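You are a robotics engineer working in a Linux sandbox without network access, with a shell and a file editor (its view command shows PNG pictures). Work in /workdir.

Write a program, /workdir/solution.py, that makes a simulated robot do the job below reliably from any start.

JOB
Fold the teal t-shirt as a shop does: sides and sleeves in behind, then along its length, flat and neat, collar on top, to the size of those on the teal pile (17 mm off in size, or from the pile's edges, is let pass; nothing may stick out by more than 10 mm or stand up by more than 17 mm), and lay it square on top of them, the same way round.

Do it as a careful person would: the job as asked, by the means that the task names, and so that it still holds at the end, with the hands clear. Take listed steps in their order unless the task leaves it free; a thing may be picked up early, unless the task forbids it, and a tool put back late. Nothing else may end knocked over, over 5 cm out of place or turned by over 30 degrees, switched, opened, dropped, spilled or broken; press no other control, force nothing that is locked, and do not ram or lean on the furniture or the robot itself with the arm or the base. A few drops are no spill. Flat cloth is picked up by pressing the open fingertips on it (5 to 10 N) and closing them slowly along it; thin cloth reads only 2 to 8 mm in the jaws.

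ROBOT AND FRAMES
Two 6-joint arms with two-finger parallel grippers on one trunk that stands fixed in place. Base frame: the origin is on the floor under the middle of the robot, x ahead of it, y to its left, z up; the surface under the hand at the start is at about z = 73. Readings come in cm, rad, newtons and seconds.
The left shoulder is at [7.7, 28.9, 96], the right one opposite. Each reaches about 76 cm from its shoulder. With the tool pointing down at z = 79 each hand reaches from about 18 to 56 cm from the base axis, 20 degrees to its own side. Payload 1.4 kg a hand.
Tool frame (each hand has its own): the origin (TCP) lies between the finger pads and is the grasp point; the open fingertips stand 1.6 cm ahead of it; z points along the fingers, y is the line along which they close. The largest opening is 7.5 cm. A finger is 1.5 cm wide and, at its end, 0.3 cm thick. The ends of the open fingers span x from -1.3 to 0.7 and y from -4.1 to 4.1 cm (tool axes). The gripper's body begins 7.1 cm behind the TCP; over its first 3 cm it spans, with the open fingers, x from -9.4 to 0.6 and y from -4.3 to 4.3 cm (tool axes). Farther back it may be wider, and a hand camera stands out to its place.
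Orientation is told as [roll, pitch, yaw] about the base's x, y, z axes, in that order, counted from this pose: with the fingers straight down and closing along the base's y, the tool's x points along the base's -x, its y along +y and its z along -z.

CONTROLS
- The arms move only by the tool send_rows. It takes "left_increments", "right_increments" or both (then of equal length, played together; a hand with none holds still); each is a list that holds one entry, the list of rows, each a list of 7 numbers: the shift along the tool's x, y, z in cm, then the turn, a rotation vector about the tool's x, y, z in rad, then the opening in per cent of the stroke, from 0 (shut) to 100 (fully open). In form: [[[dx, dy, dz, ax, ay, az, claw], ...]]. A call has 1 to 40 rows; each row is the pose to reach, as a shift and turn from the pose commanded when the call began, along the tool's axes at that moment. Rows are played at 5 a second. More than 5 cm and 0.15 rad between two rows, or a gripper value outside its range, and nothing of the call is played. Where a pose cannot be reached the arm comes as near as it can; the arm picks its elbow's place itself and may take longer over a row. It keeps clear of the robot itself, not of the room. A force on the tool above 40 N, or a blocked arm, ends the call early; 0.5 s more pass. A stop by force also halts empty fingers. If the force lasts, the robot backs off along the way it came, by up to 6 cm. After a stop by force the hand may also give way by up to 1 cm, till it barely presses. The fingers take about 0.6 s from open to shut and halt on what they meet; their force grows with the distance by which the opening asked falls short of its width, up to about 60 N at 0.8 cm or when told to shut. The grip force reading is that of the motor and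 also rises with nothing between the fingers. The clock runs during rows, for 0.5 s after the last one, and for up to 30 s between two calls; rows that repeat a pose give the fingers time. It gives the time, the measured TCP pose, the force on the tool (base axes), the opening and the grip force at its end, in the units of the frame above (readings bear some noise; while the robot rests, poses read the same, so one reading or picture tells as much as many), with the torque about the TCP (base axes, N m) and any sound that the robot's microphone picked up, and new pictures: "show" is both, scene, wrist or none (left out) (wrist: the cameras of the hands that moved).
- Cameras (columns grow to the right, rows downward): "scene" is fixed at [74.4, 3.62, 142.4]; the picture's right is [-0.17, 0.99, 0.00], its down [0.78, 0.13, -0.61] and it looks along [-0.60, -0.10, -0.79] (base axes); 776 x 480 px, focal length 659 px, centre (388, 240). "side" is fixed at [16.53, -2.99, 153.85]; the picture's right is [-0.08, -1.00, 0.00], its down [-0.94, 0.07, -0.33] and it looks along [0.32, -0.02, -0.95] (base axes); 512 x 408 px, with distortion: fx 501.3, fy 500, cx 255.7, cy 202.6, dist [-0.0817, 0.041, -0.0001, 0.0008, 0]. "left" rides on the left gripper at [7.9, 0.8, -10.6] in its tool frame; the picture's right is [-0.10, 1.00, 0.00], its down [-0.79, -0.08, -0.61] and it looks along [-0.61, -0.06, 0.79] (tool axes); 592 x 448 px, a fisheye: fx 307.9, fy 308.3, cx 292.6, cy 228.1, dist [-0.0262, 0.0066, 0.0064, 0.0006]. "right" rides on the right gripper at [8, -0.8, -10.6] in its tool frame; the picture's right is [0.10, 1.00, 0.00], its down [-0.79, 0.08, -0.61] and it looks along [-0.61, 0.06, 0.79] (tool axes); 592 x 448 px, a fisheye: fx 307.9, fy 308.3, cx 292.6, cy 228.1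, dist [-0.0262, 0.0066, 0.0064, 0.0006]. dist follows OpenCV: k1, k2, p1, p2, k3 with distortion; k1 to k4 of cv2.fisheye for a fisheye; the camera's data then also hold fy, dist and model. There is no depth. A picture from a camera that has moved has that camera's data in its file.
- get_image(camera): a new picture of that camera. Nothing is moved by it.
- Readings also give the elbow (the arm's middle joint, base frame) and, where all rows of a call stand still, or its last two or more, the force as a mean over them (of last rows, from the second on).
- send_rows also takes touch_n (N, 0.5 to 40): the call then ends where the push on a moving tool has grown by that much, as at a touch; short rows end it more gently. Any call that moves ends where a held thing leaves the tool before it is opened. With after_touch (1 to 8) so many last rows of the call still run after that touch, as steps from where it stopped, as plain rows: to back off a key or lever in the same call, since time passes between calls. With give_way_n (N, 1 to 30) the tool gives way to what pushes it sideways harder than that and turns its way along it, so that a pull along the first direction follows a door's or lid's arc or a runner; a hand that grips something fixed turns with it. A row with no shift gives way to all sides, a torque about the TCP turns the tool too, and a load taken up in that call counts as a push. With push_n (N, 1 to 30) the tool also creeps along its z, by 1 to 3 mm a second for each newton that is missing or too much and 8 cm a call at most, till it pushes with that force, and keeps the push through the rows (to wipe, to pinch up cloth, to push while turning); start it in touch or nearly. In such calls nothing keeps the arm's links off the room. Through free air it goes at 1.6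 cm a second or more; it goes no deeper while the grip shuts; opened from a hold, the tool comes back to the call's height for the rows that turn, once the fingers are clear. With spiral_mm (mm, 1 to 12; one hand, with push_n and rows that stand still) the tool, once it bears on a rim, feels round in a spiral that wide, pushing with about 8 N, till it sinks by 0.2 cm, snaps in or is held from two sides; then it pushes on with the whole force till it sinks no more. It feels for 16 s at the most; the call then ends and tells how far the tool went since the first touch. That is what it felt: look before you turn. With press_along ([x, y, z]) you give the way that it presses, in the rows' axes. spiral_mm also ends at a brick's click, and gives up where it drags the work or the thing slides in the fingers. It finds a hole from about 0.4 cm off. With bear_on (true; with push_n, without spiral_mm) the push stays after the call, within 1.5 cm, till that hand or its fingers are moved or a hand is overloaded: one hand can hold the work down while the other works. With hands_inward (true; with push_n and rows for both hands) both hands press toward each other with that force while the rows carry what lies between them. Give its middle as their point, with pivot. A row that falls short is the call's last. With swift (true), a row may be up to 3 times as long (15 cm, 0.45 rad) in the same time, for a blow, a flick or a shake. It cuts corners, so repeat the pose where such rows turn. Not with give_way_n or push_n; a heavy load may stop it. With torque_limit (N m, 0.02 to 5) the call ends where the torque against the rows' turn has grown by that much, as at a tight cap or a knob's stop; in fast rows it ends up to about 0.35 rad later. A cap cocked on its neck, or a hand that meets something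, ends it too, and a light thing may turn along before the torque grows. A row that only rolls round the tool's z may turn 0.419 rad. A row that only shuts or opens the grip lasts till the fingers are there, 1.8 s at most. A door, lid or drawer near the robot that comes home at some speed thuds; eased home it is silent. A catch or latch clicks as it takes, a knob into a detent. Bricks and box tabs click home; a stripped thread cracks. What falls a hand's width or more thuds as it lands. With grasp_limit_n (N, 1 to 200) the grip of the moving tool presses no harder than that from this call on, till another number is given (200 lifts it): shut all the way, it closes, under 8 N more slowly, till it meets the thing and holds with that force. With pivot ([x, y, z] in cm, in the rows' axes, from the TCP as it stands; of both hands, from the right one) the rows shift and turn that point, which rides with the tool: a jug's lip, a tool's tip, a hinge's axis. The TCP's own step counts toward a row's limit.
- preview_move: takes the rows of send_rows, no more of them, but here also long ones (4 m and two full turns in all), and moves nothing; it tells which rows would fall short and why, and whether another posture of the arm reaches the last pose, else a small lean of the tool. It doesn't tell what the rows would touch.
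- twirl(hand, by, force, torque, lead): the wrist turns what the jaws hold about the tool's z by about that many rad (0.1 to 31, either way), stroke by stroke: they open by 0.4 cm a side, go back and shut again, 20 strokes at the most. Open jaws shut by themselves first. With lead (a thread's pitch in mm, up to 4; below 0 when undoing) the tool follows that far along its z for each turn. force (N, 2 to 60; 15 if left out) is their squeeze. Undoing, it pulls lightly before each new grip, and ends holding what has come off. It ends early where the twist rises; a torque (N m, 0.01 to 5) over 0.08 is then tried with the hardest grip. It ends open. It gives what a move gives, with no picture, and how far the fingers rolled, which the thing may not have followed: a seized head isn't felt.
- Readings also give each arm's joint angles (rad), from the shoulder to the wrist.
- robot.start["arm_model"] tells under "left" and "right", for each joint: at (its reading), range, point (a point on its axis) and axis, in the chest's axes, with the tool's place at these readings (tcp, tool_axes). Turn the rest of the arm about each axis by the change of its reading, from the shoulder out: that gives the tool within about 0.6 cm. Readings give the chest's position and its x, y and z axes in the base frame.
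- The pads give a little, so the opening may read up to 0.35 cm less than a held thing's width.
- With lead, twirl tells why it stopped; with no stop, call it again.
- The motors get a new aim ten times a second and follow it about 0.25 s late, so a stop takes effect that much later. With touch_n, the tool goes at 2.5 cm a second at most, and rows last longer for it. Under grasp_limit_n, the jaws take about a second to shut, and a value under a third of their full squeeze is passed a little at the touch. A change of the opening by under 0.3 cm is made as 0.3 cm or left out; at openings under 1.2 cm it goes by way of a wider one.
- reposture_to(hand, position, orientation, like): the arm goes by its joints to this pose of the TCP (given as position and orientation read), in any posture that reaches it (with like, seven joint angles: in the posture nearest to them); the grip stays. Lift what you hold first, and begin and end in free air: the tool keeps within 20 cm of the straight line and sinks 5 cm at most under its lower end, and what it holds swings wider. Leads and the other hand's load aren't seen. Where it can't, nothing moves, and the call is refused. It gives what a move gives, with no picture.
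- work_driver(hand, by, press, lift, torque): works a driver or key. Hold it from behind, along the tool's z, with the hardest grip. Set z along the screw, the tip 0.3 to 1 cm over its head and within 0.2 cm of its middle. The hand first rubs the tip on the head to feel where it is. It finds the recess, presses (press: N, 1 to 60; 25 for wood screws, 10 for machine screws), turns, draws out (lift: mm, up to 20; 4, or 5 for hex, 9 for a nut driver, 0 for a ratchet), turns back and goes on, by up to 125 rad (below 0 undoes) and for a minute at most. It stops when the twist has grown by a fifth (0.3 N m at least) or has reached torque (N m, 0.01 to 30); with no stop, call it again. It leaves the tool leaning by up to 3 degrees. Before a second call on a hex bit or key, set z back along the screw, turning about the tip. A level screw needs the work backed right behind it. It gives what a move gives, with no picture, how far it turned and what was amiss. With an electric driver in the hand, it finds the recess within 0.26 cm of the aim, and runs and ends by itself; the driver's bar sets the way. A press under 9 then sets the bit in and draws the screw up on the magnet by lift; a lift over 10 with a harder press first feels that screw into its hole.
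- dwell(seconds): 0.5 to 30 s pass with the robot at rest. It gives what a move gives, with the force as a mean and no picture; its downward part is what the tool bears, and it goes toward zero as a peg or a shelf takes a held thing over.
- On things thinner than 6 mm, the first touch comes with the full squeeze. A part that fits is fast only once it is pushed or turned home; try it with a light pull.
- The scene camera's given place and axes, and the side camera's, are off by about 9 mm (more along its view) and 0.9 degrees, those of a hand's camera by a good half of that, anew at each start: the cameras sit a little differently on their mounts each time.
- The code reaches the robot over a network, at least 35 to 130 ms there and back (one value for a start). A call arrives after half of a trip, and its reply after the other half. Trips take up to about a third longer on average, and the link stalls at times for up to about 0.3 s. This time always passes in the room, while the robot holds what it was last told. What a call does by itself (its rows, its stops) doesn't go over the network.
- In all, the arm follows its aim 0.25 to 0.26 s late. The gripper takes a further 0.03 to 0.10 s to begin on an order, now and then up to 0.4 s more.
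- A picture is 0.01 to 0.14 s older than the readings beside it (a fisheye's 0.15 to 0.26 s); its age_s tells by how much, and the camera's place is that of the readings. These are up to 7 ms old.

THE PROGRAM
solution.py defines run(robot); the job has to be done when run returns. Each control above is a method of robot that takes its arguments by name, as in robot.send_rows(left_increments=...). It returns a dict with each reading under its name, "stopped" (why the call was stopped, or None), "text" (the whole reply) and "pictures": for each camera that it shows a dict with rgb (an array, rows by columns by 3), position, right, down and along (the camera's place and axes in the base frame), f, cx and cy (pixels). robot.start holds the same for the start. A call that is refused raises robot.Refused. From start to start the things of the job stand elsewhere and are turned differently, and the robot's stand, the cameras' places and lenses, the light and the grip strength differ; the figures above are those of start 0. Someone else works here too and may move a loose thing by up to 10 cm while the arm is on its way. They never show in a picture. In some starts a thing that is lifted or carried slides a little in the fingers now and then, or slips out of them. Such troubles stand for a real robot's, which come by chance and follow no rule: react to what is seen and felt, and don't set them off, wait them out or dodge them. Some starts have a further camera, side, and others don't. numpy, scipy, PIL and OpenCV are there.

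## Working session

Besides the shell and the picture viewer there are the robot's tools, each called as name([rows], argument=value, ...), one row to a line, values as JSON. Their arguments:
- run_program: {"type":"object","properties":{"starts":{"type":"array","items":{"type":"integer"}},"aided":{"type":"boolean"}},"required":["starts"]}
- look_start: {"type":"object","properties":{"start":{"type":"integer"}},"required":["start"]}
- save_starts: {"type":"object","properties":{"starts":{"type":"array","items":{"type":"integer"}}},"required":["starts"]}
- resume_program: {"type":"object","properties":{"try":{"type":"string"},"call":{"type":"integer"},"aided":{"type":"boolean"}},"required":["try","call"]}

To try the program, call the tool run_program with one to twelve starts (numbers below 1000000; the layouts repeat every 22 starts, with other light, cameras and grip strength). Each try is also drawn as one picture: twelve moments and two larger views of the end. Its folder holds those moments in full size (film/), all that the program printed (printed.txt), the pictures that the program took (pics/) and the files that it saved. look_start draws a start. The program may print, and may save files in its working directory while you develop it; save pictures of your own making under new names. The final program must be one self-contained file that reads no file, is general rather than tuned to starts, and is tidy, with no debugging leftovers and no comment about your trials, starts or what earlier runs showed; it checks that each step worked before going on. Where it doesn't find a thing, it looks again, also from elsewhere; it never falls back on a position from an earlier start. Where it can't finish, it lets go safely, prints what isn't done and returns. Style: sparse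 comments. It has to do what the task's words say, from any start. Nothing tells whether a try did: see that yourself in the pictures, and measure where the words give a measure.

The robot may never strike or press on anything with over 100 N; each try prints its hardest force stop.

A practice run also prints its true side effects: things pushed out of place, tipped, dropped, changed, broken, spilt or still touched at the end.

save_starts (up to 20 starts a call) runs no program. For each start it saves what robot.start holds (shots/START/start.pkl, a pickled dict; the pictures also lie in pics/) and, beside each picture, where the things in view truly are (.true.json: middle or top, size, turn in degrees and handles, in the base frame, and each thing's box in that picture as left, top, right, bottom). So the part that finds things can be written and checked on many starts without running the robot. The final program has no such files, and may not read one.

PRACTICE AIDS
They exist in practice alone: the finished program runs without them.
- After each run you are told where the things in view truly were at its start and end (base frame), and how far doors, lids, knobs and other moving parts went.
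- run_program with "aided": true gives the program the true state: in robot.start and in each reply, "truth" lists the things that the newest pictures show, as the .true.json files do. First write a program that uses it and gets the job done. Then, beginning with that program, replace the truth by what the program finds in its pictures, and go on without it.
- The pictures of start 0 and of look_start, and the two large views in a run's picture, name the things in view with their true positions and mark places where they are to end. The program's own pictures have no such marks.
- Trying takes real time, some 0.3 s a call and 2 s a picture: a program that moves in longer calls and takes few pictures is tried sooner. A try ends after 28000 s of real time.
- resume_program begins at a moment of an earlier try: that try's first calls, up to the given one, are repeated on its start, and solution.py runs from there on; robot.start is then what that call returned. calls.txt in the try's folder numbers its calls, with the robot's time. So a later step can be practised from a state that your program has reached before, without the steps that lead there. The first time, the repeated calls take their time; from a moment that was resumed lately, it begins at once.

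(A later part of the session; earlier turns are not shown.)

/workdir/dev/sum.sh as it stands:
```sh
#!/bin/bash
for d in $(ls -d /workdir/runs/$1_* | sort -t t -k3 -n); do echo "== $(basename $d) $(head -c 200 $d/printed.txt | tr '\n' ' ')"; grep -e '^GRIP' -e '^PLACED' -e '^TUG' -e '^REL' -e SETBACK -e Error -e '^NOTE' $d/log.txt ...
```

```bash
cd /workdir; bash dev/sum.sh 037; python3 dev/t38.py 037; python3 dev/t37.py 037 -1; python3 dev/t43.py 037; python3 dev/t46.py 037
```

```text
== 037_start286 Not done: the shirt lies on the pile, but an edge is 26 mm off 
GRIP [ 11.08 -27.29] -31.4 w [18.1, 20.0, 19.4]
PLACED tow [ 0.34 -1.31] -5.8 edges [-0.05  2.63  1.02 -0.48] | centre [-1.1, -1.5, 1.3] neck [10.3, -2.3, 0.7] top 3.7
NOTE pat (-9.3, -4.7, 0) top 3.7
NOTE pat (-9.3, 4.7, 0) top 3.7
NOTE pat (-3, 5.5, 45) top 3.5
NOTE pat (-3, -5.5, -45) top 3.5
NOTE pat (6, -6, 45) top 3.5
NOTE pat (4, 5.5, -45) top 3.5
PLACED pat [ 0.36 -1.31] -4.8 edges [-0.02  2.62  0.98 -0.49] | centre [-1.0, -1.5, 1.1] neck [10.5, -2.2, 0.7] top 3.5
SETBACK Impasse('the shirt lies on the pile, but an edge is 26 mm off')
== 037_start289 The shirt is folded and lies on the pile. 
GRIP [ 11.63 -26.91] -38.8 w [18.4, 18.5, 16.7]
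SETBACK Setback('a pose was out of reach')
PLACED tow [-0.3   0.33] -0.5 edges [ 0.41  0.07 -0.27  0.65] | centre [-1.9, 0.4, 1.3] neck [10.1, 1.5, 0.7] top 3.4
NOTE pat (-9.3, -4.7, 0) top 3.3
NOTE pat (-9.3, 4.7, 0) top 3.3
NOTE pat (-3, 5.5, 45) top 3.3
NOTE pat (-3, -5.5, -45) top 3.2
NOTE pat (6, -6, 45) top 3.2
NOTE pat (4, 5.5, -45) top 3.2
PLACED pat [-0.16  0.1 ] -0.9 edges [0.42 0.42 0.28 0.44] | centre [-1.9, 0.3, 1.2] neck [10.1, 1.4, 0.8] top 3.2
== 037_start290 Not done: the shirt lies on the pile, but an edge is 30 mm off 
GRIP [ 10.54 -28.33] -33.0 w [19.0, 20.6, 19.2]
PLACED tow [-0.01 -1.49] -4.9 edges [ 0.38  3.57  0.58 -0.35] | centre [-1.3, -1.9, 1.1] neck [10.1, -2.5, 1.0] top 3.2
NOTE pat (-9.3, -4.7, 0) top 3.2
NOTE pat (-9.3, 4.7, 0) top 3.2
NOTE pat (-3, 5.5, 45) top 3.1
NOTE pat (-3, -5.5, -45) top 3.1
NOTE pat (6, -6, 45) top 3.1
NOTE pat (4, 5.5, -45) top 3.1
PLACED pat [-0.17 -1.24] -5.1 edges [0.67 3.02 0.42 0.2 ] | centre [-1.3, -1.9, 1.0] neck [10.2, -2.4, 1.1] top 3.1
SETBACK Impasse('the shirt lies on the pile, but an edge is 30 mm off')
== 037_start292 Not done: the shirt lies on the pile, but an edge is 31 mm off 
GRIP [  7.21 -27.02] -36.3 w [16.5, 20.7, 19.6]
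PLACED tow [-0.89 -0.88] -8.0 edges [2.4  3.24 0.04 0.37] | centre [-2.3, -1.1, 1.2] neck [8.7, -2.4, 0.3] top 3.7
NOTE pat (-9.3, -4.7, 0) top 3.6
NOTE pat (-9.3, 4.7, 0) top 3.4
NOTE pat (-3, 5.5, 45) top 3.4
NOTE pat (-3, -5.5, -45) top 3.2
NOTE pat (6, -6, 45) top 3.2
NOTE pat (4, 5.5, -45) top 3.2
PLACED pat [-1.11 -1.11] -10.8 edges [ 2.28  3.07 -0.17  0.59] | centre [-2.4, -1.0, 1.1] neck [8.6, -2.1, 0.5] top 3.2
SETBACK Impasse('the shirt lies on the pile, but an edge is 31 mm off')
== 037_start293 The shirt is folded and lies on the pile. 
GRIP [  7.69 -26.72] -32.2 w [18.7, 19.9, 19.5]
PLACED tow [-1.12 -0.59] -3.3 edges [ 1.64  1.46 -0.8   0.25] | centre [-2.4, -0.4, 1.1] neck [9.2, -1.3, 0.1] top 2.9
NOTE pat (-9.3, -4.7, 0) top 3.0
NOTE pat (-9.3, 4.7, 0) top 2.9
NOTE pat (-3, 5.5, 45) top 2.8
NOTE pat (-3, -5.5, -45) top 2.7
NOTE pat (6, -6, 45) top 2.7
NOTE pat (4, 5.5, -45) top 2.7
PLACED pat [-1.06 -0.44] -3.0 edges [ 1.52  1.26 -0.66  0.48] | centre [-2.5, -0.3, 1.0] neck [9.2, -1.3, 0.1] top 2.7
== 037_start295 The shirt is folded and lies on the pile. 
SETBACK Setback('the cloth is not in the fingers')
GRIP [  9.1  -28.15] -37.4 w [18.5, 20.1, 18.7]
PLACED tow [-0.32 -0.39] -2.9 edges [1.6  1.58 0.57 0.91] | centre [-2.5, -0.3, 1.2] neck [10.1, -1.1, 0.1] top 3.2
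NOTE pat (-9.3, -4.7, 0) top 3.2
NOTE pat (-9.3, 4.7, 0) top 3.1
NOTE pat (-3, 5.5, 45) top 3.0
NOTE pat (-3, -5.5, -45) top 3.0
NOTE pat (6, -6, 45) top 3.0
NOTE pat (4, 5.5, -45) top 3.0
PLACED pat [-0.41 -0.38] -2.3 edges [1.28 1.45 0.44 0.89] | centre [-2.5, -0.3, 1.1] neck [10.2, -1.0, 0.1] top 3.0
== 037_start296 Not done: the shirt lies on the pile, but an edge is 26 mm off 
GRIP [ 10.78 -26.86] -33.4 w [18.7, 19.6, 19.5]
PLACED tow [ 0.03 -0.96] -5.9 edges [0.52 2.84 0.97 0.18] | centre [-1.1, -1.1, 1.1] neck [10.6, -2.0, 0.1] top 3.1
NOTE pat (-9.3, -4.7, 0) top 3.1
NOTE pat (-9.3, 4.7, 0) top 3.2
NOTE pat (-3, 5.5, 45) top 3.1
NOTE pat (-3, -5.5, -45) top 3.1
NOTE pat (6, -6, 45) top 3.1
NOTE pat (4, 5.5, -45) top 3.1
PLACED pat [-0.07 -0.66] -5.7 edges [0.65 2.59 0.92 0.47] | centre [-1.1, -1.1, 1.0] neck [10.6, -1.9, 0.1] top 3.1
SETBACK Impasse('the shirt lies on the pile, but an edge is 26 mm off')
== 037_start297 The shirt is folded and lies on the pile. 
GRIP [  4.87 -27.81] -33.3 w [17.9, 19.8, 18.0]
PLACED tow [-0.57 -0.04] -4.9 edges [1.3  0.74 0.25 0.46] | centre [-2.4, 0.0, 1.2] neck [9.8, 0.2, 0.1] top 3.2
NOTE pat (-9.3, -4.7, 0) top 3.1
NOTE pat (-9.3, 4.7, 0) top 3.1
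NOTE pat (-3, 5.5, 45) top 3.1
NOTE pat (-3, -5.5, -45) top 3.0
NOTE pat (6, -6, 45) top 3.0
NOTE pat (4, 5.5, -45) top 3.0
PLACED pat [-0.62 -0.14] -5.0 edges [1.38 0.87 0.1  0.46] | centre [-2.4, 0.0, 1.1] neck [9.8, 0.1, 0.1] top 3.0
== 037_start298 The shirt is folded and lies on the pile. 
GRIP [  5.72 -27.1 ] -34.5 w [18.8, 19.0, 18.7]
PLACED tow [-1.03 -0.26] -5.1 edges [ 1.69  1.12 -0.19  0.46] | centre [-2.8, 0.0, 1.2] neck [9.3, 0.3, 0.1] top 3.3
NOTE pat (-9.3, -4.7, 0) top 3.3
NOTE pat (-9.3, 4.7, 0) top 3.3
NOTE pat (-3, 5.5, 45) top 3.2
NOTE pat (-3, -5.5, -45) top 3.2
NOTE pat (6, -6, 45) top 3.2
NOTE pat (4, 5.5, -45) top 3.2
PLACED pat [-0.95 -0.27] -4.6 edges [ 1.56  1.17 -0.14  0.4 ] | centre [-2.8, 0.0, 1.1] neck [9.3, 0.4, 0.1] top 3.2
== 037_start301 The shirt is folded and lies on the pile. 
GRIP [  6.73 -27.9 ] -34.6 w [19.0, 20.4, 17.9]
PLACED tow [-0.78  0.03] -4.0 edges [ 1.45  0.96 -0.03  0.89] | centre [-2.1, 0.1, 1.2] neck [9.8, -0.2, 0.1] top 3.2
NOTE pat (-9.3, -4.7, 0) top 3.2
NOTE pat (-9.3, 4.7, 0) top 3.1
NOTE pat (-3, 5.5, 45) top 2.9
NOTE pat (-3, -5.5, -45) top 3.0
NOTE pat (6, -6, 45) top 3.0
NOTE pat (4, 5.5, -45) top 3.0
PLACED pat [-1.03  0.23] -4.1 edges [ 1.66  0.78 -0.39  1.19] | centre [-2.1, 0.1, 1.1] neck [9.7, -0.2, 0.1] top 3.0
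== 037_start302 The shirt is folded and lies on the pile. 
GRIP [ 11.25 -27.88] -31.2 w [18.4, 19.7, 18.9]
PLACED tow [-0.9  -0.56] -2.6 edges [ 1.64  1.28 -0.65  0.1 ] | centre [-2.7, -0.2, 1.2] neck [9.4, -1.1, 0.1] top 3.3
NOTE pat (-9.3, -4.7, 0) top 3.4
NOTE pat (-9.3, 4.7, 0) top 3.3
NOTE pat (-3, 5.5, 45) top 3.1
NOTE pat (-3, -5.5, -45) top 3.1
NOTE pat (6, -6, 45) top 3.1
NOTE pat (4, 5.5, -45) top 3.1
PLACED pat [-0.97 -0.66] -3.6 edges [ 1.61  1.47 -0.45  0.03] | centre [-2.7, -0.2, 1.1] neck [9.3, -1.2, 0.1] top 3.1
== 037_start306 The shirt is folded and lies on the pile. 
GRIP [  9.59 -27.48] -32.5 w [18.4, 19.8, 18.3]
PLACED tow [-0.34  0.18] -0.5 edges [ 0.77  0.61 -0.06  0.76] | centre [-1.9, -0.1, 1.2] neck [9.9, 0.4, 0.1] top 3.8
NOTE pat (-9.3, -4.7, 0) top 3.2
NOTE pat (-9.3, 4.7, 0) top 3.2
NOTE pat (-3, 5.5, 45) top 3.2
NOTE pat (-3, -5.5, -45) top 3.0
NOTE pat (6, -6, 45) top 3.0
NOTE pat (4, 5.5, -45) top 3.0
PLACED pat [-0.35  0.06] -0.1 edges [0.77 0.86 0.14 0.7 ] | centre [-1.9, -0.1, 1.1] neck [9.9, 0.4, 0.1] top 3.0
037_286 before [ 10.6 -26.7] -32(-32 -31) after [-0.3 -1.1] yaw -4.2 (side -4.4 end -3.9) corner [-9.5  8.2] pile [0. 0.] 0.0 P [44. 37.] 342 bulge 0.0
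037_289 before [ 11.  -25.9] -38(-39 -36) after [-1.1  0.6] yaw 1.9 (side 1.4 end 2.6) corner [-11.6   9. ] pile [0. 0.] 0.0 P [32. 32.] 8 bulge 0.0
037_290 before [  9.7 -28.1] -32(-32 -33) after [-0.8 -1.8] yaw -5.1 (side -5.2 end -5.0) corner [-9.4  8.2] pile [0. 0.] 0.0 P [40. 60.] 18 bulge 0.0
037_292 before [  6.9 -27.2] -35(-34 -37) after [-2.1 -0.5] yaw -6.4 (side -5.2 end -7.8) corner [-9.9  8.4] pile [0. 0.] 0.0 P [47. 41.] 12 bulge 0.0
037_293 before [  6.1 -26.4] -31(-31 -31) after [-1.9 -0.6] yaw -0.8 (side -0.3 end -1.3) corner [-12.1   8.3] pile [-0.1  0. ] 0.0 P [49. 40.] 18 bulge 0.0
037_295 before [  8.5 -27.8] -32(-32 -30) after [-1.7 -0.3] yaw -1.7 (side -1.2 end -2.4) corner [-11.7   8.5] pile [0. 0.] 0.0 P [31. 45.] 5 bulge 0.0
037_296 before [  9.7 -26.5] -32(-33 -32) after [-0.5 -1. ] yaw -4.1 (side -4.4 end -3.8) corner [-10.1   9. ] pile [0. 0.] 0.0 P [41. 60.] 2 bulge 0.0
037_297 before [  4.1 -26.7] -31(-32 -31) after [-1.3  0.6] yaw -2.0 (side -1.8 end -2.2) corner [-11.1   9.4] pile [-0.1  0.1] 0.0 P [53. 46.] 15 bulge 0.0
037_298 before [  4.6 -26.2] -36(-35 -36) after [-2.  0.] yaw -2.0 (side -1.6 end -2.5) corner [-12.3   9. ] pile [0. 0.] 0.0 P [51. 47.] 19 bulge 0.0
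037_301 before [  6.3 -28. ] -34(-34 -34) after [-1.6  0.5] yaw -2.3 (side -1.8 end -2.9) corner [-11.2  10. ] pile [-0.1  0.1] 0.0 P [49. 42.] 9 bulge 0.0
037_302 before [ 10.6 -27.9] -31(-31 -30) after [-1.8 -0.3] yaw -1.7 (side -1.7 end -1.8) corner [-11.4   8.5] pile [0. 0.] 0.0 P [34. 36.] 0 bulge 0.0
037_306 before [  8.6 -26.4] -31(-32 -29) after [-1.2  0.4] yaw 3.0 (side 2.2 end 4.1) corner [-11.9   8.8] pile [0.  0.1] 0.0 P [38. 42.] 19 bulge 0.0
037_286 79 ag 0.95 mid [ 0.36 -1.31] yaw -4.8 | true [ 0.71 -1.48] vc -1.1 yaw -4.8 | L [8.17 8.96 7.77] R [ -9.09 -11.27 -12.07] near [-10.95 -11.43 -11.16] neck 10.6 10.5
037_289 85 ag 0.96 mid [-0.16  0.1 ] yaw -0.9 | true [-0.18  0.26] vc 0.3 yaw -0.6 | L [8.89 9.89 9.51] R [-8.54 -9.36 -9.87] near [-11.87 -11.82 -11.33] neck 9.9 10.1
037_290 83 ag 0.93 mid [-0.17 -1.24] yaw -5.1 | true [ 0.45 -1.91] vc -1.7 yaw -5.1 | L [8.75 9.65 7.79] R [ -9.76 -11.26 -12.47] near [-11.42 -11.95 -12.12] neck 10.0 10.2
037_292 89 ag 0.90 mid [-1.11 -1.11] yaw -10.8 | true [-0.67 -1.03] vc -0.4 yaw -4.4 | L [ 8.77 10.04  6.01] R [ -7.64 -10.58 -12.52] near [-10.43 -12.65 -13.73] neck 8.8 8.6
037_293 80 ag 0.95 mid [-1.06 -0.44] yaw -3.0 | true [-0.83 -0.34] vc -0.5 yaw -0.3 | L [9.4  9.93 8.75] R [ -9.19 -10.54 -10.71] near [-12.42 -12.84 -12.97] neck 9.1 9.2
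037_295 100 ag 0.88 mid [-0.41 -0.38] yaw -2.3 | true [-0.83 -0.28] vc -0.3 yaw -1.8 | L [ 8.86 10.34  9.05] R [ -9.17 -10.56 -10.9 ] near [-12.24 -12.73 -11.92] neck 10.2 10.2
037_296 87 ag 0.96 mid [-0.07 -0.66] yaw -5.7 | true [ 0.56 -1.06] vc -0.9 yaw -4.8 | L [9.68 9.92 8.66] R [ -9.04 -10.85 -12.04] near [-11.17 -12.1  -11.65] neck 10.3 10.6
037_297 81 ag 0.96 mid [-0.62 -0.14] yaw -5.0 | true [-0.68  0.02] vc 0.4 yaw -2.3 | L [9.74 9.91 8.57] R [ -7.71 -10.3  -10.32] near [-11.91 -12.83 -12.83] neck 10.0 9.8
037_298 80 ag 0.95 mid [-0.95 -0.27] yaw -4.6 | true [-1.15  0.03] vc -0.0 yaw -1.9 | L [9.83 9.85 8.59] R [ -8.51 -10.23 -10.62] near [-12.1  -13.01 -13.  ] neck 9.6 9.3
037_301 80 ag 0.95 mid [-1.03  0.23] yaw -4.1 | true [-0.41  0.13] vc 0.2 yaw -2.6 | L [10.42 10.64  9.44] R [ -8.25 -10.08 -10.23] near [-11.73 -12.95 -13.11] neck 9.2 9.7
037_302 81 ag 0.96 mid [-0.97 -0.66] yaw -3.6 | true [-1.  -0.2] vc -0.4 yaw -2.9 | L [8.96 9.48 8.63] R [ -8.69 -10.79 -10.92] near [-12.31 -12.76 -13.06] neck 9.2 9.3
037_306 82 ag 0.95 mid [-0.35  0.06] yaw -0.1 | true [-0.23 -0.08] vc 0.3 yaw 2.4 | L [ 9.13 10.03 10.15] R [ -8.62 -10.31  -9.74] near [-12.22 -12.07 -11.67] neck 9.8 9.9
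037_286  half  9.0  8.8  8.2  8.3  8.6 | strip 17.1 16.7 16.7 17.2 17.6 | home 18.5 20.4 19.3 | beside 18.1 20.0 19.4 | true 17.2 18.2
037_289  half  8.8  8.8  8.9  9.2  9.9 | strip 17.6 17.5 17.3 17.0 17.2 | home 18.5 19.3 18.1 | beside 18.4 18.5 16.7 | true 17.3 17.3
037_290  half  8.9  9.2  9.0  8.9  9.1 | strip 16.5 16.6 17.2 17.4 18.3 | home 18.6 21.0 19.4 | beside 18.9 20.6 19.2 | true 18.4 19.3
037_292  half  7.4  7.2  7.9  8.5  8.9 | strip 17.9 15.9 16.3 16.7 17.2 | home 16.6 20.8 19.6 | beside 16.4 20.1 16.8 | true 16.6 21.1
037_293  half  9.1  9.1  8.5  8.4  8.5 | strip 17.5 18.0 17.4 17.2 17.5 | home 18.9 19.7 19.3 | beside 18.7 19.9 19.5 | true 17.6 18.4
037_295  half  8.1  8.3  8.1  8.3  8.4 | strip 17.0 17.4 17.4 18.2 18.4 | home 18.6 20.3 18.6 | beside 18.5 20.1 18.7 | true 17.0 18.2
037_296  half  9.4  9.4  9.0  8.9  9.3 | strip 17.7 17.9 17.7 17.8 18.5 | home 19.1 20.3 19.7 | beside 18.6 19.6 19.5 | true 18.1 19.3
037_297  half  8.4  8.5  8.3  8.8  9.2 | strip 17.6 17.1 16.9 17.0 16.6 | home 17.9 20.0 18.1 | beside 17.9 19.8 17.9 | true 17.0 16.7
037_298  half  8.4  9.0  8.8  9.1  9.4 | strip 17.7 17.4 17.4 17.4 17.4 | home 18.8 19.4 18.8 | beside 18.8 19.0 18.6 | true 17.4 17.8
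037_301  half  8.2  8.2  8.2  8.5  8.8 | strip 16.9 17.1 17.2 17.8 18.5 | home 18.7 19.8 18.6 | beside 19.0 20.3 17.9 | true 18.4 18.6
037_302  half  8.2  8.2  7.8  8.1  8.1 | strip 17.3 17.2 17.4 17.5 17.6 | home 18.7 19.5 18.6 | beside 18.3 19.7 18.9 | true 17.2 18.7
037_306  half  7.5  8.1  8.2  8.5  8.7 | strip 17.6 17.9 17.4 17.6 17.8 | home 19.0 19.8 19.1 | beside 18.5 19.8 18.3 | true 17.3 18.5
         half  8.5  8.6  8.5  8.7  8.9 | strip 17.4 17.2 17.2 17.4 17.7 | home 18.5 20.0 18.9 | beside 18.3 19.8 18.4 | true 17.5 18.5
         half  0.6  0.6  0.4  0.3  0.5 | strip  0.4  0.6  0.4  0.4  0.6 | home  0.6  0.5  0.5 | beside  0.6  0.5  0.9 | true  0.6  1.1
037_286 stand 1.5 F 17 #34 pinch 0.5 r2/3 6-6 | #35 fold_length -0.1 r1/17 6-6 | #36 fold_length 1.5 r8/12 6-6
037_289 stand 0.5 F 17 #35 fold_length 1.0 r1/17 6-6
037_290 stand 0.7 F 18 #37 pinch 1.0 r2/3 6-6 | #38 fold_length 0.5 r1/17 6-6 | #39 fold_length 1.6 r8/12 6-6 | #40 fold_length 1.5 r0/10 6-6
037_292 stand 1.8 F 18 #35 fold_length 1.6 r1/17 6-6
037_293 stand 1.2 F 17 #34 pinch 1.5 r2/3 6-6 | #35 fold_length 0.9 r1/17 6-6
037_295 stand 0.4 F 18 
037_296 stand 0.8 F 17 #41 pinch 1.1 r2/3 6-6 | #42 fold_length 0.5 r1/17 6-6
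037_297 stand 0.8 F 17 #35 pinch 0.2 r2/3 6-6 | #36 fold_length -0.6 r1/17 6-6 | #37 fold_length 0.6 r9/12 6-6 | #38 fold_length 0.2 r0/10 6-6
037_298 stand 0.9 F 18 #6 fold_side 1.4 r14/17 1-2 | #34 pinch 1.5 r2/3 6-6 | #35 fold_length 0.9 r1/17 6-6
037_301 stand 1.2 F 17 
037_302 stand 1.9 F 18 
037_306 stand 0.9 F 19 #36 pinch 0.4 r2/3 6-6 | #37 fold_length -0.4 r1/17 6-6 | #38 fold_length 1.4 r9/12 6-6 | #39 fold_length 1.1 r0/10 6-6
```

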